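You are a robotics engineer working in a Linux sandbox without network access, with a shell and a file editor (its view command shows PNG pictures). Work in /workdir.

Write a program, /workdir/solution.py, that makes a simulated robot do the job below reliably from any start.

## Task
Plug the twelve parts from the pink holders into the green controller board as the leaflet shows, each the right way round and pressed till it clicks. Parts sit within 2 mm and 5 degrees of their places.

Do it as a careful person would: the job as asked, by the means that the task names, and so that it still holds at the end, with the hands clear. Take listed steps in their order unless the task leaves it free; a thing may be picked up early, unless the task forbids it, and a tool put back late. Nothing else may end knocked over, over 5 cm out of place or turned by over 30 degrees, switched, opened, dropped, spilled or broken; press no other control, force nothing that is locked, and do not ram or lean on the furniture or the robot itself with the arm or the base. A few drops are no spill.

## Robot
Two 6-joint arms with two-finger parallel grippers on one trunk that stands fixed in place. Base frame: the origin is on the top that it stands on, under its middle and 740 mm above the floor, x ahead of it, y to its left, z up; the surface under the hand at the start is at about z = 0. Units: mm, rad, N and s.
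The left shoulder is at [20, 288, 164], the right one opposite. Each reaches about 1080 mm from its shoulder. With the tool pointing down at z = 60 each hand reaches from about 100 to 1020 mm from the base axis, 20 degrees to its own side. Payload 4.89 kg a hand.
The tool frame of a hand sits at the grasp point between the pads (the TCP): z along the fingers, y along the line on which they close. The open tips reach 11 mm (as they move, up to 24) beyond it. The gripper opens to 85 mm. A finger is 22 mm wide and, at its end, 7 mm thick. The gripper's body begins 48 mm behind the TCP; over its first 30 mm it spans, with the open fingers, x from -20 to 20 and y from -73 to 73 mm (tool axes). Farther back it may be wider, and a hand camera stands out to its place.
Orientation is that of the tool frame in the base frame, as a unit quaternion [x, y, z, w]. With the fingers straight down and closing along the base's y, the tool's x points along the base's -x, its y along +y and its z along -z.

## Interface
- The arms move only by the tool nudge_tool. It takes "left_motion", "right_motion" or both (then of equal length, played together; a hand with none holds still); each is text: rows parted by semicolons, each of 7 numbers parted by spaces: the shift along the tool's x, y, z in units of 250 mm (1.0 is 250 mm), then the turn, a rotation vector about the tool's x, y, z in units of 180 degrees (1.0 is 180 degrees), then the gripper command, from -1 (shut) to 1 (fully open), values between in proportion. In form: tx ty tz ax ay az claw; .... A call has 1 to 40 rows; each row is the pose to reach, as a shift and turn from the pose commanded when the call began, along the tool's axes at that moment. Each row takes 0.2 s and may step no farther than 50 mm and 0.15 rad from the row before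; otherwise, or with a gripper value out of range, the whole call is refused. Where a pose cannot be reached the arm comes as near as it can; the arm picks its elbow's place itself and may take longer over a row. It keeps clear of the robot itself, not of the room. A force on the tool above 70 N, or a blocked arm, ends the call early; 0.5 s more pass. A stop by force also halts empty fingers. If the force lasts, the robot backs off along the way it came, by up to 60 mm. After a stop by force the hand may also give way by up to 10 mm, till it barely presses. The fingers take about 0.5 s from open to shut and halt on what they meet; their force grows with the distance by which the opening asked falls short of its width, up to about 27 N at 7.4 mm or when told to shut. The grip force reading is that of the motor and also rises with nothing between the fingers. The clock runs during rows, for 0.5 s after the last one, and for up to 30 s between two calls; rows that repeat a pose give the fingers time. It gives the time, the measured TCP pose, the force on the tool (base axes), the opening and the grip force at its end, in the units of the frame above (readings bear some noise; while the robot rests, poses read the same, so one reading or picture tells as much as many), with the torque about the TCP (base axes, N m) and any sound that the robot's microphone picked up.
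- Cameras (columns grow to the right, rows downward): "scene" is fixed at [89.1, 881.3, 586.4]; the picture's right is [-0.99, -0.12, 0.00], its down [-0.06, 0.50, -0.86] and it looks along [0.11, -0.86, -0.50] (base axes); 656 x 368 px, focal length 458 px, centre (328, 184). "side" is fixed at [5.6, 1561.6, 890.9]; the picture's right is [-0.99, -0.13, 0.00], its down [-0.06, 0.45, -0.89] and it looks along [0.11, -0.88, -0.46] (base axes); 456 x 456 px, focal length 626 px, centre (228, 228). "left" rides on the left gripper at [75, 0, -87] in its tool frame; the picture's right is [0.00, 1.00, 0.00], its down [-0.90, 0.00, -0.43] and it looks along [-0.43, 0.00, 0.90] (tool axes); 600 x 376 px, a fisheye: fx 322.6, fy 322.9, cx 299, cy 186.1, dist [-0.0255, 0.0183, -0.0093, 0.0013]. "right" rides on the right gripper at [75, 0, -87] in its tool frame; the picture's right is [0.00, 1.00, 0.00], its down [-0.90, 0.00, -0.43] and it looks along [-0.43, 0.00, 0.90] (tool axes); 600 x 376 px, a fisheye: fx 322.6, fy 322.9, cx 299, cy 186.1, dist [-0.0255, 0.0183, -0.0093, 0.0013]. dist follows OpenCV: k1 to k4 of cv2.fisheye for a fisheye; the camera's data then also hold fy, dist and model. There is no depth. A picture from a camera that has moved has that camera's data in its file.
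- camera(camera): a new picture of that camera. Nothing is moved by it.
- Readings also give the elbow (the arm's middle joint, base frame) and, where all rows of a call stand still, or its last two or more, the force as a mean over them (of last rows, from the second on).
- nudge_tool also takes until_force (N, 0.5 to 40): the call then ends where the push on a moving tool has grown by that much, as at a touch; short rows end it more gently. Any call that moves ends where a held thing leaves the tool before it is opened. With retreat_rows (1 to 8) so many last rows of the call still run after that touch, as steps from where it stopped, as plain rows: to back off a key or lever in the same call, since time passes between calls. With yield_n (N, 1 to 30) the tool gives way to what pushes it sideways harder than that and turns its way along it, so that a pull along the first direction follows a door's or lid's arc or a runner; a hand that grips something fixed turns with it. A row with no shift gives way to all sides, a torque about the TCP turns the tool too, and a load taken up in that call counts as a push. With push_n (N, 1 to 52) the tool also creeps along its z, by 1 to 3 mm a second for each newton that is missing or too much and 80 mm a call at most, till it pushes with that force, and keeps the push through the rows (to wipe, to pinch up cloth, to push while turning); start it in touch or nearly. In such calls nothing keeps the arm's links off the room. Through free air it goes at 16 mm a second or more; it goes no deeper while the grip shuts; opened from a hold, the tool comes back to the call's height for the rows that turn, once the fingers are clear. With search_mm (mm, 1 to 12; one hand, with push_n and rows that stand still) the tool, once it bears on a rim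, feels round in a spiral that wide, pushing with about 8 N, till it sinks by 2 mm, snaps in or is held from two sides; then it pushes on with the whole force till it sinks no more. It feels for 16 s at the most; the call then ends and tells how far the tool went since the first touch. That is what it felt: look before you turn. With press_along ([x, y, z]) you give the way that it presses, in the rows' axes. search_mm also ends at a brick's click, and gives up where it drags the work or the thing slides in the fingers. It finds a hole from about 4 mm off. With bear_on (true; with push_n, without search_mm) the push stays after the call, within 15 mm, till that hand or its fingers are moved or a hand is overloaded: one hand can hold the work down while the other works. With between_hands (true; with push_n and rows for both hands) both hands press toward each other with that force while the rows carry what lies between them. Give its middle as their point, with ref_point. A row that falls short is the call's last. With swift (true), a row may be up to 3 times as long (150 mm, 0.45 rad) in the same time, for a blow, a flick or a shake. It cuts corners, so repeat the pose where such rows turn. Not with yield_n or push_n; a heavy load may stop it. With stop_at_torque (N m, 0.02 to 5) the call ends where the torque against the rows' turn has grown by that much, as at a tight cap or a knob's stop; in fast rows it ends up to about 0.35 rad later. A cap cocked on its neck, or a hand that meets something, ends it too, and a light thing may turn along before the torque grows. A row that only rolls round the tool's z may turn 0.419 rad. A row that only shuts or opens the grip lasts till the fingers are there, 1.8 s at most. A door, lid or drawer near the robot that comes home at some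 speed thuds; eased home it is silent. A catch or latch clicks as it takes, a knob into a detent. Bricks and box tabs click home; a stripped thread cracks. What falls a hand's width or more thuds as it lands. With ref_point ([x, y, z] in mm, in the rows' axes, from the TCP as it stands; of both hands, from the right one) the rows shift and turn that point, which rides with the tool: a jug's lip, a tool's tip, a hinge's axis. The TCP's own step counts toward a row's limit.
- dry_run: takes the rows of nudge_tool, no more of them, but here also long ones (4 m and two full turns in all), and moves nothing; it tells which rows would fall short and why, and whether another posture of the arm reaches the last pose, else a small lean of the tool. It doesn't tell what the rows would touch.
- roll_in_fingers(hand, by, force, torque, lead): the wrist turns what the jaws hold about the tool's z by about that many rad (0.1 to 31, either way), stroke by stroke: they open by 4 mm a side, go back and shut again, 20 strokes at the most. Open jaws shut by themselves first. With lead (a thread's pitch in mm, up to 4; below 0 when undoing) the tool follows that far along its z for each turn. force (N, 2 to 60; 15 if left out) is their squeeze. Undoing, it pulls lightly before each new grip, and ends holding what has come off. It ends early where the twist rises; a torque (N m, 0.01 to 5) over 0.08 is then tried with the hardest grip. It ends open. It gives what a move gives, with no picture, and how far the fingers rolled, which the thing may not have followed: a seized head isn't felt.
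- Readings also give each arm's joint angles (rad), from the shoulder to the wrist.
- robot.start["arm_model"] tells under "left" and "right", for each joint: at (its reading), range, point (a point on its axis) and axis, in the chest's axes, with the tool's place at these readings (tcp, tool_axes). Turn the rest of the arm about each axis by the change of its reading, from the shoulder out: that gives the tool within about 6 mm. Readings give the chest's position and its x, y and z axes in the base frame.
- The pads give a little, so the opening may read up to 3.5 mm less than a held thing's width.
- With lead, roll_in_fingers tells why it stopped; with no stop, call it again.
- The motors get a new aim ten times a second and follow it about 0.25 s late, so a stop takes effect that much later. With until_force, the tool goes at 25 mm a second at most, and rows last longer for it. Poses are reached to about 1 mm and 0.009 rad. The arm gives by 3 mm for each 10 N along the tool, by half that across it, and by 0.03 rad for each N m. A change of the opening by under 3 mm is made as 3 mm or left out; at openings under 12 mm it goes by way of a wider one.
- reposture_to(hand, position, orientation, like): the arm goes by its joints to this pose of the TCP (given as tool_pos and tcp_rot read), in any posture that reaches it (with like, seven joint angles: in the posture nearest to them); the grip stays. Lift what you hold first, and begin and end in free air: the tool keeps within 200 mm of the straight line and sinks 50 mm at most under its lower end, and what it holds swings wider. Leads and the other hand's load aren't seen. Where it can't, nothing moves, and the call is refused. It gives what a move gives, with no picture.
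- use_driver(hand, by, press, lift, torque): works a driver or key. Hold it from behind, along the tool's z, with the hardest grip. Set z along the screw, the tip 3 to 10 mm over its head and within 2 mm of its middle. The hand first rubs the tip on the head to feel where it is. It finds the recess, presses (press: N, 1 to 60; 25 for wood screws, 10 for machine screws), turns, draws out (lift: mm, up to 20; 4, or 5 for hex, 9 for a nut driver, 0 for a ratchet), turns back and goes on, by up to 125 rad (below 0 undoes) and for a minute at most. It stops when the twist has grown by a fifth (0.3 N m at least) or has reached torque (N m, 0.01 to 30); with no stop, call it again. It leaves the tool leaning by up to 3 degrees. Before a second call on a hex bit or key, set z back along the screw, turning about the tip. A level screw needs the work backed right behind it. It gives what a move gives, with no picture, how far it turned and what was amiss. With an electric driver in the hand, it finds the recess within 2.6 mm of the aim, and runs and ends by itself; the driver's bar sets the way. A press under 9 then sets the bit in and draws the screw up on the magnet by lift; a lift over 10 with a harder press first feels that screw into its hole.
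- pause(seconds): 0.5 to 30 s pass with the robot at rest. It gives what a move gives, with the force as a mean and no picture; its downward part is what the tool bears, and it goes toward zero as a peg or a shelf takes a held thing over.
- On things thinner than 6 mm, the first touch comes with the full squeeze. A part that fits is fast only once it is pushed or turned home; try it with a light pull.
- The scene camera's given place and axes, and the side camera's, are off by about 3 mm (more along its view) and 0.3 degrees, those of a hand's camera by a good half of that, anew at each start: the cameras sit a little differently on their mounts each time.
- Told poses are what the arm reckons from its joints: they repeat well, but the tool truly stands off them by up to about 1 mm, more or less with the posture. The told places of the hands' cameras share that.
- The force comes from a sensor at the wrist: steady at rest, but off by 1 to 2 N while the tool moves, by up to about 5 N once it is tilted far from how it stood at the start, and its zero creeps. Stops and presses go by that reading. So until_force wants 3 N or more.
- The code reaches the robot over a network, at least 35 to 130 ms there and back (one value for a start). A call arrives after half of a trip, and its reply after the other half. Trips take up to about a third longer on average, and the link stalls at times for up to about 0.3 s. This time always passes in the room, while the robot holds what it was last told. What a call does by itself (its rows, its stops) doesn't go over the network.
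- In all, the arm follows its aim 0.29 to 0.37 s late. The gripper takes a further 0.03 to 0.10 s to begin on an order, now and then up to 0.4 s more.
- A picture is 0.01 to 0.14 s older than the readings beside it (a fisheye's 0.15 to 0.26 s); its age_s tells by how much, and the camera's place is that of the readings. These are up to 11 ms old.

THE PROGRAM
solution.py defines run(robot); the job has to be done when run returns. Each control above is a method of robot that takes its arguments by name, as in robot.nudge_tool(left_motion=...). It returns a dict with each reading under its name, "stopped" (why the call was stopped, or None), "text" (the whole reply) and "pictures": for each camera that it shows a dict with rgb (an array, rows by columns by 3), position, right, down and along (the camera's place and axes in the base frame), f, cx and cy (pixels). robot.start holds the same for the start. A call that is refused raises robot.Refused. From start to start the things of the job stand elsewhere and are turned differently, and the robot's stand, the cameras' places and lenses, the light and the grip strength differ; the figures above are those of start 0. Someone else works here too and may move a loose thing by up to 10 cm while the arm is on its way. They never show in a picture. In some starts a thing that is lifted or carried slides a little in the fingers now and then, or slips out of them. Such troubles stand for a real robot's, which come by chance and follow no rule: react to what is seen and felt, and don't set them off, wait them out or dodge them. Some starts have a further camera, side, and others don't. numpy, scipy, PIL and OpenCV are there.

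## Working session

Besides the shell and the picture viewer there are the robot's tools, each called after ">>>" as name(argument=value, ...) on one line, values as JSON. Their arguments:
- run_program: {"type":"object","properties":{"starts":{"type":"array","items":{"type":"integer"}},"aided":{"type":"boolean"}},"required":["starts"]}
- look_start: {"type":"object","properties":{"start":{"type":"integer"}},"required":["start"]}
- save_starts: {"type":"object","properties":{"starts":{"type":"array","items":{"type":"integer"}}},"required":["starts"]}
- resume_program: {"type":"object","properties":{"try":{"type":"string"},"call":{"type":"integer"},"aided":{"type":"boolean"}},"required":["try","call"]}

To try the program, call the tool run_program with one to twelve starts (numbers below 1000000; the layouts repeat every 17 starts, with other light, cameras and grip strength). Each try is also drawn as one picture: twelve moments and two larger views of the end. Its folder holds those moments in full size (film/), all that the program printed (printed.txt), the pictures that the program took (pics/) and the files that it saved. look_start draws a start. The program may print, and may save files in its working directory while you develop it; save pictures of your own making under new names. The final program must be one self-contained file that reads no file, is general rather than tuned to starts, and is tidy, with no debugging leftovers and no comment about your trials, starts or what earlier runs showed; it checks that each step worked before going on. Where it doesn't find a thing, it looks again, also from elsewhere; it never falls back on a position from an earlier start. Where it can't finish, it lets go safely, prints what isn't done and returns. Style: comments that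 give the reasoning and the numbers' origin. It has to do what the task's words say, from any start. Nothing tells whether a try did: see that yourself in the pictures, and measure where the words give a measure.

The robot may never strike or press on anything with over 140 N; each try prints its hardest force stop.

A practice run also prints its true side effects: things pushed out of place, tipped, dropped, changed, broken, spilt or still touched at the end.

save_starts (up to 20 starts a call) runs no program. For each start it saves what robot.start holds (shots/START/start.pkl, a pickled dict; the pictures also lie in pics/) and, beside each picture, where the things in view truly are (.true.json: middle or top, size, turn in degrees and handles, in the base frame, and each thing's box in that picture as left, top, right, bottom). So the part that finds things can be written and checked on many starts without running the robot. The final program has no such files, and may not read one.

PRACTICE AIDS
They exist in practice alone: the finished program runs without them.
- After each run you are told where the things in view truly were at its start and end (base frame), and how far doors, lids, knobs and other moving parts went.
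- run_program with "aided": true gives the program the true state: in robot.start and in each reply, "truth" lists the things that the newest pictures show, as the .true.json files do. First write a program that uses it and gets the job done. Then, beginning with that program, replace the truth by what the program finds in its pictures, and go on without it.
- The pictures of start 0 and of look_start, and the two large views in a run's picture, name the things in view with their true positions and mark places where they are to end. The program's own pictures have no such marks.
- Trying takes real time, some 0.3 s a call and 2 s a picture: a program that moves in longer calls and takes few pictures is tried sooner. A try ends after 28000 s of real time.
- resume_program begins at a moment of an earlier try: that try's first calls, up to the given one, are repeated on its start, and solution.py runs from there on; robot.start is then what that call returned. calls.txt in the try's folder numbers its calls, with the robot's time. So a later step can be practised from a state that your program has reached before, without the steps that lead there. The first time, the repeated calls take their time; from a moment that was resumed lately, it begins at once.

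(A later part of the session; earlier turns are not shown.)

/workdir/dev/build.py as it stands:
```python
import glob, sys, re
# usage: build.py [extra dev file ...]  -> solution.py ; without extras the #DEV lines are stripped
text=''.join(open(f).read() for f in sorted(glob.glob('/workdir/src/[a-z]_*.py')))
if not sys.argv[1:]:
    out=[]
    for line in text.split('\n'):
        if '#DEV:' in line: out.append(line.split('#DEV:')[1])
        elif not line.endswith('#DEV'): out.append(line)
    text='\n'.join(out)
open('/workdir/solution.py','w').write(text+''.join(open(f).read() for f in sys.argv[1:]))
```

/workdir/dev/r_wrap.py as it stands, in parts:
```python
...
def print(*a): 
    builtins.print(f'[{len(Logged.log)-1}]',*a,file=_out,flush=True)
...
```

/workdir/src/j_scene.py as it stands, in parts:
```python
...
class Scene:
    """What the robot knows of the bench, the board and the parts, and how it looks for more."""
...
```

```bash
cd /workdir; cat > dev/r_flag.py <<'EOF'


_old_inspect=Scene.inspect
def _inspect(self):
    first=not hasattr(self,'flagged'); self.flagged=True
    _old_inspect(self)
    if first:
        k=int(abs(self.cell.robot.start['left_tool_pos'][0])*10)%2
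        for index in range(k,12,2):
            if index in self.plugged:
                part=self.plugged.pop(index); part.examined=part.pressed=False; self.loose.append(part); print('FLAGGED',index,part.kind)
Scene.inspect=_inspect
EOF
python dev/build.py dev/r_wrap.py dev/r_flag.py; python - <<'EOF'
import pickle
for s in (300,301,303,304,305,307,309,314):
    print(s,s%17,int(abs(pickle.load(open(f'/workdir/shots/{s}/start.pkl','rb'))['left_tool_pos'][0])*10)%2)
EOF
```

```text
300 11 1
301 12 0
303 14 1
304 15 1
305 16 1
307 1 1
309 3 0
314 8 0
```

>>> run_program(starts=[300,301,303,307,309,314])

```text
start 300: the program ran to its end; ended at 957 s after 428 calls; force stops 0; side effects: none; picture: runs/033_start300/film.png
truly, at the start (base frame, mm): radio card middle [189.0, 292.0, 20.0], turned -88.0 degrees; processor module middle [220.0, 207.0, 10.0], turned 164.0 degrees; display module middle [372.0, -119.0, 10.0], turned -135.0 degrees; buzzer middle [274.0, -334.0, 10.0], turned -15.0 degrees; motor driver middle [400.0, 273.0, 12.0], turned -91.0 degrees; tilt sensor middle [80.0, 263.0, 8.0], turned 144.0 degrees; speed knob middle [130.0, -285.0, 9.0], turned 57.0 degrees; motor driver middle [360.0, 24.0, 12.0], turned -172.0 degrees; terminal block middle [103.0, 162.0, 11.0], turned 136.0 degrees; fuse middle [364.0, 222.0, 13.0], turned -155.0 degrees; relay middle [215.0, -318.0, 14.0], turned -112.0 degrees; terminal block middle [152.0, 27.0, 8.0], turned 106.0 degrees; controller leaflet middle [540.0, 15.0, 133.0], turned -82.0 degrees; module holder middle [230.0, 326.0, 8.0], turned -91.0 degrees
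truly, at the end (base frame, mm): radio card middle [313.0, 147.0, 23.0], turned -90.0 degrees; processor module middle [313.0, 89.0, 22.0], turned -90.0 degrees; display module middle [313.0, 31.0, 24.0], turned -89.0 degrees; buzzer middle [313.0, -27.0, 24.0], turned -88.0 degrees; motor driver middle [263.0, -27.0, 26.0], turned -90.0 degrees; tilt sensor middle [263.0, 89.0, 22.0], turned -90.0 degrees; speed knob middle [263.0, 31.0, 29.0], turned -90.0 degrees; motor driver middle [263.0, 147.0, 26.0], turned -90.0 degrees; terminal block middle [213.0, 147.0, 24.0], turned -90.0 degrees; fuse middle [213.0, 89.0, 27.0], turned -90.0 degrees; relay middle [213.0, 31.0, 28.0], turned -90.0 degrees; terminal block middle [213.0, -27.0, 24.0], turned -90.0 degrees

start 301: the program ran to its end; ended at 1076 s after 492 calls; force stops 0; side effects: none; picture: runs/033_start301/film.png
truly, at the start (base frame, mm): radio card middle [143.0, 290.0, 10.0], turned -122.0 degrees; processor module middle [392.0, 361.0, 8.0], turned -158.0 degrees; display module middle [179.0, -70.0, 10.0], turned -176.0 degrees; buzzer middle [194.0, -2.0, 12.0], turned -73.0 degrees; motor driver middle [382.0, 195.0, 12.0], turned 3.0 degrees; tilt sensor middle [171.0, 374.0, 8.0], turned 90.0 degrees; speed knob middle [285.0, -201.0, 19.0], turned -175.0 degrees; motor driver middle [428.0, -215.0, 12.0], turned -126.0 degrees; terminal block middle [427.0, 109.0, 11.0], turned 41.0 degrees; fuse middle [201.0, 92.0, 5.0], turned -34.0 degrees; relay middle [275.0, -282.0, 24.0], turned 179.0 degrees; terminal block middle [146.0, -264.0, 11.0], turned 139.0 degrees; controller leaflet middle [586.0, 83.0, 133.0], turned -85.0 degrees; omni wheel leaflet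 middle [604.0, 720.0, 133.0], turned -90.0 degrees; roller middle [378.0, 480.0, 22.0], turned 0.0 degrees; roller middle [378.0, 540.0, 22.0], turned 0.0 degrees
truly, at the end (base frame, mm): radio card middle [363.0, 97.0, 23.0], turned -90.0 degrees; processor module middle [363.0, 39.0, 22.0], turned -89.0 degrees; display module middle [363.0, -19.0, 24.0], turned -89.0 degrees; buzzer middle [363.0, -77.0, 24.0], turned -88.0 degrees; motor driver middle [313.0, 97.0, 26.0], turned -90.0 degrees; tilt sensor middle [313.0, 39.0, 22.0], turned -90.0 degrees; speed knob middle [313.0, -19.0, 29.0], turned -89.0 degrees; motor driver middle [313.0, -77.0, 26.0], turned -90.0 degrees; terminal block middle [263.0, 97.0, 24.0], turned -90.0 degrees; fuse middle [263.0, 39.0, 27.0], turned 90.0 degrees; relay middle [263.0, -19.0, 28.0], turned -90.0 degrees; terminal block middle [263.0, -77.0, 24.0], turned -90.0 degrees

start 303: the program ran to its end; ended at 1390 s after 621 calls; force stops 0; side effects: none; picture: runs/033_start303/film.png
truly, at the start (base frame, mm): radio card middle [214.0, -68.0, 10.0], turned 0.0 degrees; processor module middle [74.0, 231.0, 8.0], turned 164.0 degrees; display module middle [123.0, -131.0, 10.0], turned 27.0 degrees; buzzer middle [195.0, -284.0, 10.0], turned -117.0 degrees; motor driver middle [335.0, -233.0, 15.0], turned 146.0 degrees; tilt sensor middle [417.0, 72.0, 8.0], turned 37.0 degrees; speed knob middle [241.0, -374.0, 19.0], turned 13.0 degrees; motor driver middle [231.0, -484.0, 12.0], turned 121.0 degrees; terminal block middle [436.0, -17.0, 11.0], turned 174.0 degrees; fuse middle [389.0, 237.0, 13.0], turned -125.0 degrees; relay middle [392.0, -322.0, 14.0], turned -78.0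 degrees; terminal block middle [163.0, 48.0, 11.0], turned -1.0 degrees; controller leaflet middle [570.0, -167.0, 133.0], turned -89.0 degrees; module holder middle [295.0, 160.0, 8.0], turned -90.0 degrees; module holder middle [295.0, -340.0, 8.0], turned -90.0 degrees
truly, at the end (base frame, mm): radio card middle [363.0, -3.0, 23.0], turned -90.0 degrees; processor module middle [363.0, -61.0, 22.0], turned -89.0 degrees; display module middle [363.0, -119.0, 24.0], turned -90.0 degrees; buzzer middle [363.0, -177.0, 24.0], turned -91.0 degrees; motor driver middle [313.0, -3.0, 26.0], turned -90.0 degrees; tilt sensor middle [313.0, -61.0, 22.0], turned -90.0 degrees; speed knob middle [313.0, -119.0, 29.0], turned -91.0 degrees; motor driver middle [313.0, -177.0, 26.0], turned -90.0 degrees; terminal block middle [263.0, -177.0, 24.0], turned -90.0 degrees; fuse middle [263.0, -61.0, 27.0], turned -90.0 degrees; relay middle [263.0, -119.0, 28.0], turned -90.0 degrees; terminal block middle [263.0, -3.0, 24.0], turned -90.0 degrees

start 307: the program ran to its end; ended at 1033 s after 459 calls; force stops 0; side effects: none; picture: runs/033_start307/film.png
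truly, at the start (base frame, mm): radio card middle [260.0, 50.0, 12.0], turned 179.0 degrees; processor module middle [501.0, 150.0, 8.0], turned 115.0 degrees; display module middle [261.0, -235.0, 13.0], turned 151.0 degrees; buzzer middle [145.0, -76.0, 12.0], turned 77.0 degrees; motor driver middle [365.0, 65.0, 12.0], turned 108.0 degrees; tilt sensor middle [111.0, -45.0, 8.0], turned -112.0 degrees; speed knob middle [388.0, -265.0, 9.0], turned 108.0 degrees; motor driver middle [165.0, -144.0, 12.0], turned 129.0 degrees; terminal block middle [145.0, 217.0, 11.0], turned -119.0 degrees; fuse middle [181.0, 311.0, 13.0], turned 46.0 degrees; relay middle [201.0, -394.0, 14.0], turned 179.0 degrees; terminal block middle [299.0, -512.0, 11.0], turned 84.0 degrees; controller leaflet middle [543.0, -160.0, 133.0], turned -96.0 degrees; roller middle [378.0, 380.0, 22.0], turned 0.0 degrees; module holder middle [295.0, 160.0, 8.0], turned -90.0 degrees; roller middle [332.0, 380.0, 22.0], turned 0.0 degrees
truly, at the end (base frame, mm): radio card middle [363.0, -3.0, 23.0], turned -90.0 degrees; processor module middle [363.0, -61.0, 22.0], turned -90.0 degrees; display module middle [363.0, -119.0, 24.0], turned -90.0 degrees; buzzer middle [363.0, -177.0, 24.0], turned -90.0 degrees; motor driver middle [313.0, -3.0, 26.0], turned -90.0 degrees; tilt sensor middle [313.0, -61.0, 22.0], turned -90.0 degrees; speed knob middle [313.0, -119.0, 29.0], turned -90.0 degrees; motor driver middle [313.0, -177.0, 26.0], turned -91.0 degrees; terminal block middle [263.0, -3.0, 24.0], turned -90.0 degrees; fuse middle [263.0, -61.0, 27.0], turned 91.0 degrees; relay middle [263.0, -119.0, 28.0], turned -89.0 degrees; terminal block middle [263.0, -177.0, 24.0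], turned -90.0 degrees

start 309: the program ran to its end; ended at 1200 s after 523 calls; force stops 0; side effects: none; picture: runs/033_start309/film.png
truly, at the start (base frame, mm): radio card middle [162.0, 241.0, 10.0], turned 79.0 degrees; processor module middle [401.0, 179.0, 8.0], turned 79.0 degrees; display module middle [421.0, -341.0, 10.0], turned 177.0 degrees; buzzer middle [304.0, -332.0, 20.0], turned 11.0 degrees; motor driver middle [160.0, -90.0, 12.0], turned 9.0 degrees; tilt sensor middle [406.0, 261.0, 8.0], turned -166.0 degrees; speed knob middle [115.0, -89.0, 9.0], turned 107.0 degrees; motor driver middle [97.0, -145.0, 12.0], turned -180.0 degrees; terminal block middle [161.0, 103.0, 11.0], turned -4.0 degrees; fuse middle [107.0, 121.0, 13.0], turned 20.0 degrees; relay middle [408.0, -487.0, 14.0], turned 115.0 degrees; terminal block middle [273.0, -236.0, 8.0], turned -172.0 degrees; controller leaflet middle [581.0, -5.0, 133.0], turned -100.0 degrees; module holder middle [295.0, 160.0, 8.0], turned -90.0 degrees; roller middle [378.0, 380.0, 22.0], turned 0.0 degrees; roller middle [332.0, 380.0, 22.0], turned 0.0 degrees
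truly, at the end (base frame, mm): radio card middle [363.0, -3.0, 23.0], turned -90.0 degrees; processor module middle [363.0, -61.0, 22.0], turned -89.0 degrees; display module middle [363.0, -119.0, 24.0], turned -89.0 degrees; buzzer middle [363.0, -177.0, 24.0], turned -89.0 degrees; motor driver middle [313.0, -177.0, 26.0], turned -90.0 degrees; tilt sensor middle [313.0, -61.0, 22.0], turned -90.0 degrees; speed knob middle [313.0, -119.0, 29.0], turned -89.0 degrees; motor driver middle [313.0, -3.0, 26.0], turned -90.0 degrees; terminal block middle [263.0, -3.0, 24.0], turned -90.0 degrees; fuse middle [263.0, -61.0, 27.0], turned 90.0 degrees; relay middle [263.0, -119.0, 28.0], turned -90.0 degrees; terminal block middle [263.0, -177.0, 24.0], turned -89.0 degrees

start 314: the program ran to its end; ended at 2290 s after 948 calls; force stops 0; side effects: none; picture: runs/033_start314/film.png
truly, at the start (base frame, mm): radio card middle [289.0, 99.0, 12.0], turned -171.0 degrees; processor module middle [168.0, 342.0, 8.0], turned -37.0 degrees; display module middle [378.0, -346.0, 10.0], turned -60.0 degrees; buzzer middle [144.0, -120.0, 12.0], turned -34.0 degrees; motor driver middle [47.0, 114.0, 12.0], turned 62.0 degrees; tilt sensor middle [57.0, 210.0, 8.0], turned 26.0 degrees; speed knob middle [365.0, -13.0, 9.0], turned -176.0 degrees; motor driver middle [243.0, -231.0, 22.0], turned -43.0 degrees; terminal block middle [123.0, 102.0, 11.0], turned 152.0 degrees; fuse middle [134.0, -38.0, 13.0], turned -149.0 degrees; relay middle [319.0, -437.0, 14.0], turned 51.0 degrees; terminal block middle [321.0, -203.0, 8.0], turned 23.0 degrees; controller leaflet middle [517.0, -86.0, 133.0], turned -88.0 degrees; roller middle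 [328.0, 430.0, 22.0], turned 0.0 degrees; module holder middle [245.0, -290.0, 8.0], turned -90.0 degrees
truly, at the end (base frame, mm): radio card middle [313.0, 47.0, 23.0], turned -90.0 degrees; processor module middle [313.0, -11.0, 22.0], turned -89.0 degrees; display module middle [313.0, -69.0, 24.0], turned -89.0 degrees; buzzer middle [313.0, -127.0, 24.0], turned -88.0 degrees; motor driver middle [263.0, 47.0, 26.0], turned -90.0 degrees; tilt sensor middle [263.0, -11.0, 22.0], turned -91.0 degrees; speed knob middle [263.0, -69.0, 29.0], turned -90.0 degrees; motor driver middle [263.0, -127.0, 26.0], turned -90.0 degrees; terminal block middle [213.0, 47.0, 24.0], turned -91.0 degrees; fuse middle [213.0, -11.0, 27.0], turned -90.0 degrees; relay middle [213.0, -69.0, 28.0], turned -90.0 degrees; terminal block middle [213.0, -127.0, 24.0], turned -90.0 degrees
```

```bash
cd /workdir; grep -E "TROUBLE|shove|SKEW|RENAMED|see:|real |HEARD|recover again" runs/033_*/out.txt | cut -c1-170; for s in 300 301 303 307 309 314; do echo == $s; sed -n '/FLAGGED/,$p' runs/033_start$s/out.txt | grep -v -E "inspect|FLAGGED" | cut -c1-150 | head -70; done
```

```text
runs/033_start300/out.txt:[428] real 1123 cpu 88 MB 428
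runs/033_start301/out.txt:[182] TROUBLE the fingers stand 0 mm apart, which is not the tilt
runs/033_start301/out.txt:[448]    HEARD pop
runs/033_start301/out.txt:[492] real 1176 cpu 105 MB 413
runs/033_start303/out.txt:[424] TROUBLE the right hand has lost its load
runs/033_start303/out.txt:[531]    HEARD pop
runs/033_start303/out.txt:[605]    HEARD pop
runs/033_start303/out.txt:[621] real 1544 cpu 128 MB 432
runs/033_start307/out.txt:[395]    HEARD pop
runs/033_start307/out.txt:[459] real 1134 cpu 100 MB 439
runs/033_start309/out.txt:[185] TROUBLE the right hand has lost its load
runs/033_start309/out.txt:[218] TROUBLE the right hand has lost its load
runs/033_start309/out.txt:[294] TROUBLE the fuse doesn't go in
runs/033_start309/out.txt:[383] TROUBLE the left hand has lost its load
runs/033_start309/out.txt:[523] real 1332 cpu 101 MB 442
runs/033_start314/out.txt:[56]    RENAMED radio knob
runs/033_start314/out.txt:[65]    RENAMED radio knob
runs/033_start314/out.txt:[69]    RENAMED radio knob
runs/033_start314/out.txt:[79]    RENAMED radio knob
runs/033_start314/out.txt:[86]    RENAMED radio knob
runs/033_start314/out.txt:[94]    RENAMED radio knob
runs/033_start314/out.txt:[94] TROUBLE no radio to be seen
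runs/033_start314/out.txt:[99]    RENAMED radio knob
runs/033_start314/out.txt:[108]    RENAMED radio knob
runs/033_start314/out.txt:[113]    RENAMED radio knob
runs/033_start314/out.txt:[117] TROUBLE no radio to be seen
runs/033_start314/out.txt:[121]    RENAMED radio knob
runs/033_start314/out.txt:[125]    RENAMED radio knob
runs/033_start314/out.txt:[135]    RENAMED radio knob
runs/033_start314/out.txt:[135] TROUBLE no radio to be seen
runs/033_start314/out.txt:[948] real 2592 cpu 451 MB 459
== 300
[350] ('cpu', -29, 53) 798.6
[354]    examine cpu n2 [314.1  87.5  19. ] yaw -90 z 1.00 c 0.68 lead 0.46
[358]    press [ 0.33 -0.17 -2.82] [-9.7  6.5 34.4] None
[360] ('buzzer', 87, 53) 819.7
[365]    examine buzzer n2 [313.5 -26.1  20.3] yaw -88 z 1.00 c 0.54 lead 0.21
[365]    examine knob n2 [313.2 -26.2  26.9] yaw -90 z 0.99 c 0.32 lead 0.02
[369]    press [-0.32 -0.17 -0.82] [-4.3  7.1 33.4] None
[371] ('knob', 29, 3) 840.6
[376]    examine knob n2 [262.8  30.6  28.1] yaw -89 z 1.00 c 0.39 lead 0.13
[380]    press [ 0.51 -0.23 -0.42] [-5.   4.  32.4] None
[382] ('motor', 87, 3) 860.5
[387]    examine motor n2 [264.4 -28.7  22. ] yaw -91 z 1.00 c 0.46 lead 0.29
[391]    press [ 0.08 -0.23 -0.52] [-5.7  7.1 35.4] None
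[393] ('relay', 29, -47) 882.7
[398]    examine relay n2 [212.7  29.4  24.3] yaw -90 z 1.00 c 0.49 lead 0.02
[400]    examine relay n3 [213.3  30.5  24.3] yaw -90 z 1.00 c 0.53 lead 0.13
[404]    press [-0.09 -0.4  -0.62] [-5.7  7.5 34.7] None
[406] ('terminal', 87, -47) 908.9
[411]    examine terminal n2 [214.7 -27.4  20.9] yaw -90 z 1.00 c 0.34 lead 0.10
[415]    press [ 0.58 -0.4  -0.92] [-5.3  7.9 35.1] None
[428] real 1123 cpu 88 MB 428
== 301
[402] ('radio', -87, 53) 895.3
[406]    examine radio n2 [363.6  96.7  23.2] yaw -90 z 1.00 c 0.53 lead 0.21
[410]    press [ 0.01  0.42 -1.21] [-8.8  4.7 37.2] None
[412] ('display', 29, 53) 916.1
[417]    examine display n2 [363.6 -20.   20. ] yaw -90 z 1.00 c 0.55 lead 0.16
[421]    press [-0.14 -0.98 -0.81] [-7.4  5.8 34.8] None
[423] ('tilt', -29, 3) 937.0
[428]    examine tilt n2 [314.6  39.2  18.4] yaw -90 z 1.00 c 0.59 lead 0.28
[432]    press [-0.57 -0.19 -1.41] [-6.4  5.4 34.2] None
[434] ('motor', -87, 3) 957.7
[439]    examine motor n2 [313.4  97.6  26.7] yaw -90 z 0.99 c 0.42 lead 0.10
[439]    move right cost 2.4 plugs True width 28.0 play 5.0 lean 0 tilt 6 goal tilt 0 [314.  96.  13.]
[444]    hover 0.57 [ 2.71 -0.31  0.23  0.04  0.02 -0.48]
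[446]    down [-0.38 -0.75  0.08 -0.   -0.   -0.01] None
[447]    gap 28.1 of 28.0 force [ 2.  -1.1  0.5] 43.0
[448]    HEARD pop
[451]    held 0.41 slid 0.0 [ 1.02 -0.24  0.  ] [-0.  -1.7  0. ]
[451]    board 0.14 [0.09 0.   0.   0.   0.   0.  ]
[452]    aim [-0.13  0.43  9.41]
[453]    push [-0.73 -0.37  0.81] [ 0.9 -1.7  0.7] snap [[0.3, -1.4, -5.4]]  it sank and bears again, or is held from two sides; the com
[455] ('fuse', -29, -47) 996.9
[460]    examine fuse n2 [264.   37.4  26.8] yaw 90 z 1.00 c 0.42 lead 0.05
[462]    examine fuse n3 [263.   38.4  23.3] yaw 90 z 1.00 c 0.38 lead 0.06
[464]    examine fuse n4 [263.   37.2  23.3] yaw 90 z 1.00 c 0.37 lead 0.06
[468]    press [ 1.13  0.6  -0.51] [-6.6 -6.1 36.1] None
[470] ('terminal', -87, -47) 1028.2
[475]    examine terminal n2 [265.   95.5  20.9] yaw -90 z 1.00 c 0.40 lead 0.13
[479]    press [ 0.41  0.4  -0.51] [-6.5 -9.9 34.7] None
[492] real 1176 cpu 105 MB 413
== 303
[509] ('cpu', -29, 53) 1154.8
[513]    examine cpu n2 [363.5 -60.8  22.9] yaw -90 z 1.00 c 0.76 lead 0.54
[517]    press [-0.    0.03 -3.  ] [-7.5 -5.2 34.6] None
[519] ('buzzer', 87, 53) 1175.7
[524]    examine buzzer n2 [ 362.8 -175.6   24.8] yaw -87 z 0.99 c 0.54 lead 0.22
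[524]    move right cost 2.2 plugs True width 24.0 play 5.0 lean 0 tilt 9 goal tilt 0 [ 364. -176.   14.]
[528]    hover 0.31 [-1.07 -0.01 -0.16  0.32  0.17 -2.19]
[530]    down [ 0.26  0.25 -0.1   0.01 -0.    0.  ] None
[531]    HEARD pop
[531]    gap 23.7 of 24.0 force [-2.5 -1.6  0.9] 25.5
[535]    held 0.41 slid 1.6 [ 1.38 -0.96  1.61] [0.  8.5 0. ]
[535]    board 0.24 [ 0.11  0.06 -0.    0.    0.   -0.  ]
[536]    aim [0.1  0.11 8.58]
[537]    push [-0.2   0.61 -1.52] [-1.5  0.5  1.2] snap [[-0.2, 0.1, -5.6]]  it sank and bears again, or is held from two sides; the com
[537]    push [-0.2   0.61 -1.52] [-1.5  0.5  1.2] snap [[-0.2, 0.1, -5.6]]  it sank and bears again, or is held from two sides; the com
[539] ('knob', 29, 3) 1214.6
[544]    examine knob n2 [ 313.3 -118.9   28.6] yaw -90 z 1.00 c 0.50 lead 0.14
[548]    press [ 0.11  0.12 -1.2 ] [-6.9 -6.3 34.3] None
[550] ('motor', 87, 3) 1237.4
[555]    examine motor n2 [ 313.6 -177.    26.2] yaw -90 z 1.00 c 0.58 lead 0.32
[559]    press [ 0.93  0.42 -1.  ] [-6.4 -1.6 35. ] None
[561] ('relay', 29, -47) 1260.0
[567]    examine relay n2 [ 263.3 -119.    29.2] yaw -91 z 1.00 c 0.60 lead 0.15
[571]    press [-0.49 -0.09 -1.1 ] [-7.3 -6.6 33.2] None
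[573] ('terminal', 87, -47) 1282.9
[578]    examine terminal n2 [ 263.7 -176.3   25.5] yaw -90 z 1.00 c 0.40 lead 0.09
[582]    press [ 1.03  0.51 -1.2 ] [-8.5 -5.1 36.5] None
[593] ('fuse', -29, -47) 1325.7
[597]    examine fuse n2 [267.8 -59.2  27.1] yaw -90 z 0.96 c 0.42 lead 0.12
[597]    move right cost 1.7 plugs True width 9.0 play 5.0 lean 0 tilt 16 goal tilt 0 [264. -60.  13.]
[601]    hover 0.48 [ 1.11 -1.3  -0.32  0.    0.03 -0.12]
[603]    down [-0.1  -0.03 -0.38 -0.    0.    0.  ] None
[604]    gap 9.0 of 9.0 force [-1.8 -1.4  1.8] 25.9
[605]    HEARD pop
[608]    held 0.17 slid 0.0 [ 0.9  -2.84  0.  ] [-0.   1.5 -0. ]
[608]    board 0.36 [ 0.06 -0.08 -0.    0.    0.    0.  ]
[609]    aim [-0.18  0.23  9.94]
[610]    push [ 1.92 -1.27 -0.66] [0.7 0.7 1.3] snap [[0.7, -0.9, -6.5]]  it sank and bears again, or is held from two sides; the com
[621] real 1544 cpu 128 MB 432
== 307
[373] ('cpu', -29, 53) 855.2
[377]    examine cpu n2 [362.6 -61.7  22.6] yaw -89 z 1.00 c 0.80 lead 0.55
[381]    press [ 0.15 -0.35 -2.68] [-8.   4.3 35.2] None
[383] ('buzzer', 87, 53) 876.0
[388]    examine buzzer n2 [ 361.4 -178.2   24.1] yaw -92 z 0.99 c 0.56 lead 0.19
[388]    move left cost 2.2 plugs True width 24.0 play 5.0 lean 0 tilt 9 goal tilt 0 [ 362. -177.   13.]
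[391]    hover 0.47 [ 0.4  -0.04 -0.04  0.3  -0.5   3.56]
[393]    down [ 0.33 -0.68  0.23 -0.    0.    0.  ] None
[394]    gap 23.6 of 24.0 force [-0.5  0.1  0.9] 44.9
[395]    HEARD pop
[398]    held 0.30 slid 0.0 [-0.93 -0.37 -0.  ] [ 0. -0.  0.]
[398]    board 0.27 [ 0.19 -0.11 -0.    0.    0.   -0.  ]
[400]    aim [ 0.67 -0.84  9.36]
[401]    push [-0.13 -0.64 -0.34] [0.6 0.3 1.1] snap [[-0.8, 0.5, -6.3]] it sank and bears again, or is held from two sides; the comm
[401]    push [-0.13 -0.64 -0.34] [0.6 0.3 1.1] snap [[-0.8, 0.5, -6.3]] it sank and bears again, or is held from two sides; the comm
[403] ('knob', 29, 3) 916.3
[408]    examine knob n2 [ 312.3 -119.9   28.3] yaw -89 z 1.00 c 0.42 lead 0.10
[412]    press [ 0.5  -1.01 -0.78] [-7.3  6.1 36.3] None
[414] ('motor', 87, 3) 937.9
[419]    examine motor n2 [ 312.9 -178.1   25.3] yaw -91 z 1.00 c 0.59 lead 0.33
[423]    press [ 0.35 -0.41 -0.48] [-6.5  9.5 33.5] None
[425] ('relay', 29, -47) 959.5
[430]    examine relay n2 [ 262.3 -119.4   28.5] yaw -89 z 0.99 c 0.58 lead 0.11
[434]    press [ 0.6  -1.87 -0.78] [-6.1  3.3 36.4] None
[436] ('terminal', 87, -47) 981.6
[442]    examine terminal n2 [ 262.7 -177.6   24.3] yaw -90 z 1.00 c 0.41 lead 0.12
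[446]    press [-0.15  0.13 -0.98] [-5.9  9.1 34.2] None
[459] real 1134 cpu 100 MB 439
== 309
[447] ('radio', -87, 53) 1042.2
[451]    examine radio n2 [362.2  -2.3  24.1] yaw -89 z 1.00 c 0.46 lead 0.15
[455]    press [-0.36  0.37 -1.22] [-7.4 -6.3 34.6] None
[457] ('display', 29, 53) 1065.1
[462]    examine display n2 [ 363.  -118.3   24.6] yaw -89 z 1.00 c 0.52 lead 0.18
[466]    press [-0.19  0.17 -1.02] [-9.2 -4.6 34.3] None
[468] ('tilt', -29, 3) 1086.9
[473]    examine tilt n2 [312.7 -59.9  22.7] yaw -90 z 1.00 c 0.65 lead 0.28
[477]    press [ 0.68  0.93 -1.52] [-7.6 -2.6 33.9] None
[479] ('motor', -87, 3) 1110.3
[484]    examine motor n2 [312.5  -2.2  27.1] yaw -89 z 1.00 c 0.55 lead 0.25
[488]    press [ 0.24  0.73 -0.72] [-6.8 -6.6 35.8] None
[490] ('fuse', -29, -47) 1132.0
[495]    examine fuse n2 [262.7 -60.2  27.5] yaw -90 z 1.00 c 0.37 lead 0.10
[499]    press [ 1.58  0.38 -0.92] [-4.8 -4.2 36. ] None
[501] ('terminal', -87, -47) 1153.1
[506]    examine terminal n2 [262.3  -2.2  25.4] yaw -90 z 1.00 c 0.40 lead 0.10
[510]    press [ 0.64  0.98 -1.32] [-6.7 -4.4 34.8] None
[523] real 1332 cpu 101 MB 442
== 314
[759] ('radio', -87, 53) 1832.1
[763]    examine radio n2 [ 316.1 -123.5   13. ] yaw -2 z 0.89 c 0.06 lead 0.05
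[772]    found radio [ 273. -165.   11.] 0.19 in 3
[776]    examine radio n2 [ 283.5 -164.7   11. ] yaw -53 z 0.12 c 0.20 lead 0.04
[778]    examine radio n3 [ 281.7 -164.4   12.8] yaw -91 z 0.12 c 0.15 lead 0.06
[781]    examine radio n4 [ 287.2 -170.8   16.6] yaw 90 z 0.76 c 0.10 lead 0.05
[781]    found radio [ 329. -165.   11.] 0.18 in 3
[785]    examine radio n2 [ 312.6 -167.3   11.4] yaw 161 z -0.06 c 0.19 lead 0.02
[788]    examine radio n3 [ 300.9 -166.1   23. ] yaw 97 z -0.16 c 0.09 lead 0.05
[788]    found radio [ 329. -165.   11.] 0.18 in 3
[792]    examine radio n2 [ 316.6 -164.5    9.5] yaw -120 z 0.18 c 0.22 lead 0.02
[794]    examine radio n3 [ 313.8 -163.9   10.7] yaw -67 z 0.19 c 0.13 lead 0.01
[812]    found radio [290.  99.  16.] 0.25 in 8
[816]    examine radio n2 [289.2  96.5  12.9] yaw 3 z 0.86 c 0.33 lead 0.02
[818]    examine radio n3 [289.   97.9  12.8] yaw -172 z 0.97 c 0.36 lead 0.13
[818]    move right cost 2.4 plugs True width 20.0 play 5.0 lean 0 tilt 15 goal tilt 0 [314.  46.  14.]
[822]    hover 0.52 [-1.15  0.26  0.04  0.08  0.24  0.96]
[824]    down [ 0.14  0.2  -0.16 -0.01  0.    0.  ] None
[825]    gap 20.1 of 20.0 force [-0.3 -1.2  2.7] 25.3
[829]    held 0.33 slid 0.0 [-0.84  0.41 -0.  ] [ 0.  -1.7 -0. ]
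[829]    board 0.34 [-0.01 -0.28  0.    0.    0.    0.  ]
[830]    aim [-0.14  0.79  8.68]
[831]    push [-0.44  0.59 -0.02] [-0.8 -0.9  3.3] snap [[-0.2, -0.2, -6.2]]  it sank and bears again, or is held from two sides; the com
[833] ('display', 29, 53) 2046.4
[838]    examine display n2 [313.9 -69.   23.5] yaw -88 z 1.00 c 0.55 lead 0.11
[842]    press [-0.19  0.12 -0.76] [-7.8 -6.9 36. ] None
[844] ('buzzer', 87, 53) 2070.7
[849]    examine buzzer n2 [409.8 271.   12. ] yaw 0 z -0.00 c 0.50 lead 0.35
[851]    examine buzzer n3 [409.3 271.4  12. ] yaw 0 z -0.00 c 0.50 lead 0.34
[851]    move left cost 8.6 plugs False width 24.0 play 5.0 lean 45 tilt 45 goal tilt 45 [514. 300.   0.]
[856]    hover 0.35 [-0.11 -0.    1.66  0.   -0.11 -0.  ]
[858]    down [ 0.15 -0.81  0.22 -0.   -0.    0.  ] None
[859]    gap 23.6 of 24.0 force [ 2.2 -1.3 -1.2] 25.8
[864]    held 0.27 slid 0.0 [-0.08  0.26  0.  ] [ 0.  -2.8  0. ]
[866]    set down [ 0.2 -0.3  0.9] [ 2.  -0.4  1.8]
[874]    examine buzzer n2 [514.  299.   10.3] yaw -72 z 1.00 c 0.62 lead 0.18
[874]    move left cost 2.3 plugs True width 24.0 play 5.0 lean 0 tilt 0 goal tilt 0 [ 314. -128.   14.]
[878]    hover 0.66 [-0.36  0.27 -0.    0.    0.   -1.93]
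[880]    down [ 0.54  0.6   0.51  0.    0.   -0.  ] None
[881]    gap 23.6 of 24.0 force [ 0.6 -0.2  0.2] 25.8
[886]    held 0.31 slid 0.0 [0.93 0.47 0.  ] [-0.  -0.1 -0. ]
[886]    board 0.42 [-0.09  0.14 -0.    0.    0.    0.  ]
[887]    aim [0.25 0.88 9.03]
[888]    push [-0.35  0.68 -1.07] [ 0.9 -0.7 -0.8] snap [[0.1, 0.0, -6.0]] it sank and bears again, or is held from two sides; the comm
[888]    push [-0.35  0.68 -1.07] [ 0.9 -0.7 -0.8] snap [[0.1, 0.0, -6.0]] it sank and bears again, or is held from two sides; the comm
[890] ('tilt', -29, 3) 2170.7
[895]    examine tilt n2 [263.4 -10.9  22.2] yaw -90 z 1.00 c 0.65 lead 0.26
[899]    press [ 0.05 -0.33 -1.46] [-7.   6.2 37.5] None
[901] ('motor', -87, 3) 2191.3
[906]    examine motor n2 [263.8  47.   26.7] yaw -91 z 1.00 c 0.56 lead 0.18
[910]    press [ 0.08 -0.83 -0.46] [-3.9  7.  35.1] None
[912] ('fuse', -29, -47) 2211.4
[917]    examine fuse n2 [213.7 -10.6  27.3] yaw 90 z 1.00 c 0.43 lead 0.06
[919]    examine fuse n3 [214.1 -11.2  23.3] yaw -91 z 1.00 c 0.41 lead 0.09
[923]    press [ 0.55 -0.09 -0.66] [-1.6  8.3 32.9] None
[925] ('terminal', -87, -47) 2238.9
[930]    examine terminal n2 [213.5  46.9  25.3] yaw -91 z 1.00 c 0.40 lead 0.04
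[933]    examine terminal n3 [213.3  46.9  24.6] yaw -91 z 1.00 c 0.39 lead 0.11
[937]    press [ 0.18  0.01 -1.16] [-2.3  8.3 34.3] None
[948] real 2592 cpu 451 MB 459
```

```bash
cd /workdir; awk -F'[][]' '$2<=175' runs/033_start314/out.txt | cut -c1-420; grep -n "inspect" runs/033_start303/out.txt | cut -c1-120 | grep -E "fuse"; cat src/h_finding.py src/g_looking.py
```

```text
[37] board 0.44 [260.92 -40.56  -0.03] 6 [-0.43  0.71 -0.27 -0.   -0.    0.  ] [-0.75  1.03  3.08 -0.    0.   -0.  ]
[37]    found relay [ 318. -439.   17.] 0.48 tilt [ 56. 210.   8.] 0.48 display [ 378. -348.   13.] 0.45 cpu [168. 343.   8.] 0.39 motor [ 244. -232.   22.] 0.36 knob [366. -13.   8.] 0.35 fuse [133. -39.  13.] 0.35 buzzer [ 144. -122.   13.] 0.34 terminal [122. 103.  12.] 0.32 terminal [ 321. -203.    8.] 0.32 motor [ 48. 114.  14.] 0.26 radio [ 430. -221.   10.] 0.26 in 14
[37] ('radio', -87, 53) 79.1
[41]    examine radio n2 [ 426.7 -241.1    9.3] yaw 3 z 0.46 c 0.15 lead 0.05
[44]    examine radio n3 [ 428.6 -245.8    7.5] yaw 2 z 0.16 c 0.17 lead 0.01
[46]    examine radio n4 [ 426.4 -240.7   10.1] yaw -178 z 0.44 c 0.13 lead 0.04
[52]    found radio [ 312. -124.   15.] 0.21 in 3
[56]    examine radio n2 [ 316.7 -130.9   11.8] yaw 178 z 0.98 c 0.05 lead 0.01
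[56]    examine knob n2 [ 315.9 -128.2   14.4] yaw -45 z -0.45 c 0.31 lead 0.08
[56]    RENAMED radio knob
[58]    examine knob n3 [ 315.7 -126.6   14.5] yaw -3 z -0.84 c 0.27 lead 0.01
[61]    examine knob n4 [ 315.8 -127.3   15.4] yaw -14 z -0.81 c 0.31 lead 0.03
[65]    examine radio n2 [358.2 -12.7  17.7] yaw -98 z 0.81 c 0.11 lead 0.03
[65]    examine knob n2 [366.2 -13.1   9.6] yaw -175 z 1.00 c 0.61 lead 0.16
[65]    RENAMED radio knob
[69]    examine radio n2 [ 313.6 -129.9   13.1] yaw 160 z 0.93 c 0.06 lead 0.04
[69]    examine knob n2 [ 313.8 -129.1   14.7] yaw 142 z -0.65 c 0.34 lead 0.05
[69]    RENAMED radio knob
[72]    examine knob n3 [ 314.6 -128.4   15.2] yaw 142 z -0.64 c 0.29 lead 0.03
[75]    examine knob n4 [ 314.8 -127.8   16.3] yaw -47 z -0.63 c 0.29 lead 0.02
[79]    examine radio n2 [359.6 -14.   17.6] yaw 114 z 0.64 c 0.09 lead 0.00
[79]    examine knob n2 [365.9 -13.4   9.6] yaw -176 z 1.00 c 0.58 lead 0.15
[79]    RENAMED radio knob
[84]    examine radio n2 [ 314.3 -124.2   13.9] yaw -2 z 1.00 c 0.19 lead 0.07
[86]    examine radio n3 [ 314.6 -131.3   14.3] yaw 178 z 0.83 c 0.12 lead 0.00
[86]    RENAMED radio knob
[90]    examine knob n4 [ 313.8 -127.3   16.8] yaw 6 z -0.64 c 0.37 lead 0.01
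[94]    examine radio n2 [358.4 -13.   18.2] yaw -101 z 0.81 c 0.11 lead 0.05
[94]    examine knob n2 [366.2 -13.    9.6] yaw -176 z 1.00 c 0.57 lead 0.16
[94]    RENAMED radio knob
[94] TROUBLE no radio to be seen
[99]    examine radio n2 [ 313.1 -132.4    9.5] yaw -180 z 1.00 c 0.11 lead 0.00
[99]    examine knob n2 [ 312.4 -128.4   14.2] yaw -111 z -0.67 c 0.31 lead 0.05
[99]    RENAMED radio knob
[102]    examine knob n3 [ 314.9 -127.9   17.6] yaw -36 z -0.48 c 0.27 lead 0.03
[104]    examine knob n4 [ 314.6 -128.    16.1] yaw 5 z -0.57 c 0.31 lead 0.09
[108]    examine radio n2 [358.4 -13.2  17.8] yaw -93 z 0.85 c 0.10 lead 0.02
[108]    examine knob n2 [365.9 -13.    9.6] yaw -174 z 1.00 c 0.57 lead 0.17
[108]    RENAMED radio knob
[113]    examine radio n2 [ 313.  -132.5    9.5] yaw -180 z 1.00 c 0.10 lead 0.01
[113]    RENAMED radio knob
[115]    examine knob n3 [ 314.  -128.7   13.6] yaw -174 z 0.24 c 0.28 lead 0.02
[117]    examine knob n4 [ 315.5 -127.7   16.1] yaw 156 z 0.51 c 0.27 lead 0.01
[117] TROUBLE no radio to be seen
[121]    examine radio n2 [361.5 -12.   10.7] yaw 71 z 0.78 c 0.09 lead 0.01
[121]    examine knob n2 [367.  -13.6   9.6] yaw -177 z 1.00 c 0.55 lead 0.19
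[121]    RENAMED radio knob
[125]    examine radio n2 [ 320.6 -127.2   15. ] yaw 89 z 0.88 c 0.07 lead 0.01
[125]    examine knob n2 [ 315.2 -128.5   14.5] yaw 2 z -0.57 c 0.35 lead 0.06
[125]    RENAMED radio knob
[128]    examine knob n3 [ 314.9 -127.7   15.4] yaw -6 z -0.57 c 0.28 lead 0.07
[131]    examine knob n4 [ 315.4 -127.9   15.6] yaw -6 z -0.59 c 0.32 lead 0.03
[135]    examine radio n2 [358.6 -13.1  18.8] yaw -94 z 0.84 c 0.11 lead 0.03
[135]    examine knob n2 [366.1 -13.    9.6] yaw -176 z 1.00 c 0.57 lead 0.18
[135]    RENAMED radio knob
[135] TROUBLE no radio to be seen
[135] ('cpu', -29, 53) 453.0
[142]    examine cpu n2 [168.5 342.4   9. ] yaw -36 z 1.00 c 0.66 lead 0.48
[142]    move right cost 6.0 plugs True width 30.0 play 5.0 lean 15 tilt 15 goal tilt 15 [314. -12.  14.]
[147]    hover 0.65 [ 0.1  -0.12 -0.   -0.    0.   -0.44]
[149]    down [ 0.11 -0.16  0.1   0.    0.    0.  ] None
[150]    gap 30.0 of 30.0 force [-0.6  1.   0.8] 25.5
[154]    held 0.57 slid 0.0 [-0.81 -1.21 -0.  ] [ 0.  -0.5  0. ]
[154]    board 0.46 [ 0.02 -0.23  0.    0.    0.   -0.  ]
[155]    aim [0.39 0.67 9.11]
[156]    push [ 0.49 -0.33 -1.89] [0.2 1.8 1.3] snap [[0.0, -1.2, -7.3]]  it sank and bears again, or is held from two sides; the com
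[158] ('display', 29, 53) 516.3
[164]    examine display n2 [ 378.4 -346.9   10. ] yaw -60 z 1.00 c 0.62 lead 0.20
[164]    move left cost 2.2 plugs True width 38.0 play 5.0 lean 0 tilt 0 goal tilt 0 [314. -70.  14.]
[169]    hover 0.78 [-0.45  0.53  0.    0.   -0.    0.05]
[171]    down [ 0.37 -0.12 -0.37 -0.   -0.    0.  ] None
[172]    gap 38.0 of 38.0 force [0.1 0.  2.8] 25.9
202:[509]    inspect fuse n3 0.61 [-0.5   0.14  0.98  0.    0.   -1.31]
243:[593]    inspect fuse n3 0.21 [0.33 1.77 1.94 0.   0.   1.62]
273:[619]    inspect fuse n3 0.69 [ 0.51 -0.18  0.68  0.    0.    0.47]


# ---------------------------------------------------------------- finding the parts

SPOTS = Grid(3.0)
COUNTS = {kind: [socket[0] for socket in SOCKETS].count(kind) for kind in SHAPES}


class Part:
    def __init__(self, kind, where, certainty):
        self.kind, self.pose, self.certainty = kind, where, certainty
        self.examined = False      # seen from close by, and not touched since
        self.pressed = False       # pressed in its socket in vain
        self.refuted = None        # its pose as believed, if by that belief it hasn't gone into its socket
        self.cornered = False      # lying where the fingers have found no way to it
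        self.failed = []           # tool poses with which it couldn't be gripped

    @property
    def shape(self):
        return SHAPES[self.kind]

    @property
    def middle(self):
        return place(self.pose, self.shape.middle[None])[0]


def resting(shape, ground, refuted=None):
    """A prior for Search: a loose part isn't sunk in the bench, doesn't hover, and most often stands upright."""
    def prior(poses):
        points = place(poses, shape.edge_points[:60])
        sunk = -1.5 - points[..., 2].min(-1)
        hovering = (points[..., 2] - ground[FINE.index(points)]).min(-1) - 2
        # The map of the ground may be out of date, so that hovering costs no more than a weak clue is worth.
        score = 0.01 * poses[:, 2, 2] - 0.02 * sunk.clip(0) - 0.02 * hovering.clip(0, 3) - 0.002 * hovering.clip(0)
        # A plug that hasn't gone in was either ill aimed or the wrong way round; that decides a close call.
        return score if refuted is None else score - 0.1 * (length(offset(refuted, poses)[:, 3:]) < 0.6)

    return prior


def colour_patches(views, kinds, allowed):
    """For each kind, the middles of the patches of its colour, the likeliest first."""
    points = SPOTS.points(14)
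    # What no picture shows counts as of every colour, so that the rim of the unseen doesn't stand out.
    shares, seen = np.full((len(kinds),) + SPOTS.shape, 0.01), np.full(SPOTS.shape, 0.01)
    for view in views:
        steep = unit(view.eye - points)[..., 2]
        near = steep > 0.45
        pixels = view.project(points[near])
        weight = view.shows(pixels) * (400 * steep[near] / length(view.eye - points[near])) ** 4
        colours = sample(view.colours, pixels)
        seen[near] += weight
        for share, kind in zip(shares, kinds):
            share[near] += weight * likeness(colours, SHAPES[kind].colour).clip(0)
    patches = {}
    for share, kind in zip(shares / seen, kinds):
        # A patch of a part's size stands out from what is round it; the board and its plate don't.
        peaks = cv2.GaussianBlur(share, (0, 0), 2) - 0.8 * cv2.GaussianBlur(share, (0, 0), 7)
        found = (peaks == cv2.dilate(peaks, disc(7))) & (peaks > 0.08) & allowed & (seen > 0.05)
        patches[kind] = points[found][np.argsort(-peaks[found])]
    return patches


def best_views(views, centre, count):
    """The nearest views that show most of a part at the centre."""
    around = centre + box((-12, -12, 0), (12, 12, 8))
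    showing = [view for view in views if view.shows(view.project(around)).mean() > 0.7 and unit(view.eye - centre)[2] > 0.4]
    return sorted(showing, key=lambda view: length(view.eye - centre))[:count]


def find_parts(views, wanted, allowed, ground, taken):
    """Up to wanted[kind] parts of each kind, where `allowed` and not at the points taken[kind]."""
    def is_free(kind, point):
        return all(length((point - other)[:2]) > 14 for other in taken[kind] + [part.middle for part in found])

    guesses, found = [], []
    for kind, centres in colour_patches(views, list(wanted), allowed).items():
        for centre in [centre for centre in centres if is_free(kind, centre)][:wanted[kind] + 6]:
            if best_views(views, centre, 1):
                search = Search(SHAPES[kind], best_views(views, centre, 3), centre, resting(SHAPES[kind], ground))
                where = search.improve(search.roughly(centre), search.FINE)[0]
                guesses.append(Part(kind, where, search.certainty(where)))
    # Greys and blacks look alike, so each place goes to the kind that is surest of it.
    for part in sorted(guesses, key=lambda part: -part.certainty):
        if (part.certainty > 0.1 and is_free(part.kind, part.middle)
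                and [other.kind for other in found].count(part.kind) < wanted[part.kind]):
            found.append(part)
    return found


# ---------------------------------------------------------------- choosing where to look from

def hidden_by_balls(eyes, points, balls, radii):
    """For each eye and point: whether one of that eye's balls lies between them."""
    rays = points - eyes[:, None]
    centres = balls - eyes[:, None]
    along = unit(rays) @ centres.swapaxes(1, 2)
    miss = (centres ** 2).sum(-1)[:, None] - along ** 2
    return ((miss < radii ** 2) & (along > 0) & (along < length(rays)[..., None])).any(-1)


def viewpoints(arm, points, distances, tilt, avoid, side):
    """Tool poses from which the arm's camera sees the points, and their costs, the best first.

    Good is: all points in sight, near, about `tilt` off the vertical, a short way for the arm, from the
    direction `side` (if that isn't zero), and from elsewhere and turned otherwise than the views in `avoid`.
    """
    cell, target = arm.cell, points.mean(0)
    # The target stands above the picture's middle, where the open fingers don't cover it.
    yaw, pitch, above, aside, distance = np.array(list(itertools.product(
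        rad(np.arange(0, 360, 30)), rad([-30, -15, 0, 15, 30, 45]), rad([9, 21]), rad([-28, 0, 28]), distances))).T
    axes = turn('z', yaw) @ turn('y', pitch) @ DOWN
    rays = (axes @ CAMERA[:3, :3] @ turn('x', above) @ turn('y', aside))[..., 2]
    eyes = target - distance[:, None] * rays
    tools = pose(axes, eyes - axes @ CAMERA[:3, 3])
    joints = joints_for(arm.side, tools)
    cost = (3 * np.log(distance / min(distances)) + ((np.arccos(-rays[:, 2]) - tilt) / rad(22)) ** 2
            + 0.5 * length(joints - arm.joints) + 0.5 * pitch ** 2 + 12 * rays @ side)
    for view in avoid:
        cost += 4 * np.exp(-(length(rays - unit(target - view.eye)) / 0.5) ** 2)
        cost += 4 * np.exp(-(length(axes[..., 1] - view.pose[:3, 0]) / 1.1) ** 2)
    keep = np.nonzero(arm.own_clearance(joints) > 0)[0]
    keep = keep[np.argsort(cost[keep])][:500]
    fingers = place(tools[keep], hand_points(85))
    keep = keep[(fingers[..., 2] > cell.room.far[FINE.index(fingers)]).all(-1)]
    parks = cell.room_at_parks(arm, joints[keep]) > 10
    keep, parks = keep[parks.any(1)], parks[parks.any(1)]
    if not len(keep):
        return []
    balls = np.concatenate([arm_balls(arm.side, joints[keep])[:, BALL_LINKS < 8],
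                            arm_balls(-arm.side, PARKS[parks.argmax(1)]),
                            np.broadcast_to(POLE_BALLS[:, :3], (len(keep), len(POLE_BALLS), 3))], 1)
    radii = np.r_[BALL_RADII[BALL_LINKS < 8], BALL_RADII, POLE_BALLS[:, 3]] + 6
    in_sight = (arm.frame.shows(arm.frame.lens(place(inverse(tools[keep] @ CAMERA), points)))
                & ~hidden_by_balls(eyes[keep], points, balls, radii))
    behind_leaflet = cell.room.from_tall_things(np.linspace(target, eyes[keep], 12)[2:]).min(0) < 0
    cost = cost[keep] + 12 * (1 - in_sight.mean(1)) + 0.7 * ~parks[:, 0] + 8 * behind_leaflet
    return [(cost[i], tools[keep[i]]) for i in np.argsort(cost)[:5] if in_sight[i].mean() > 0.4]
```

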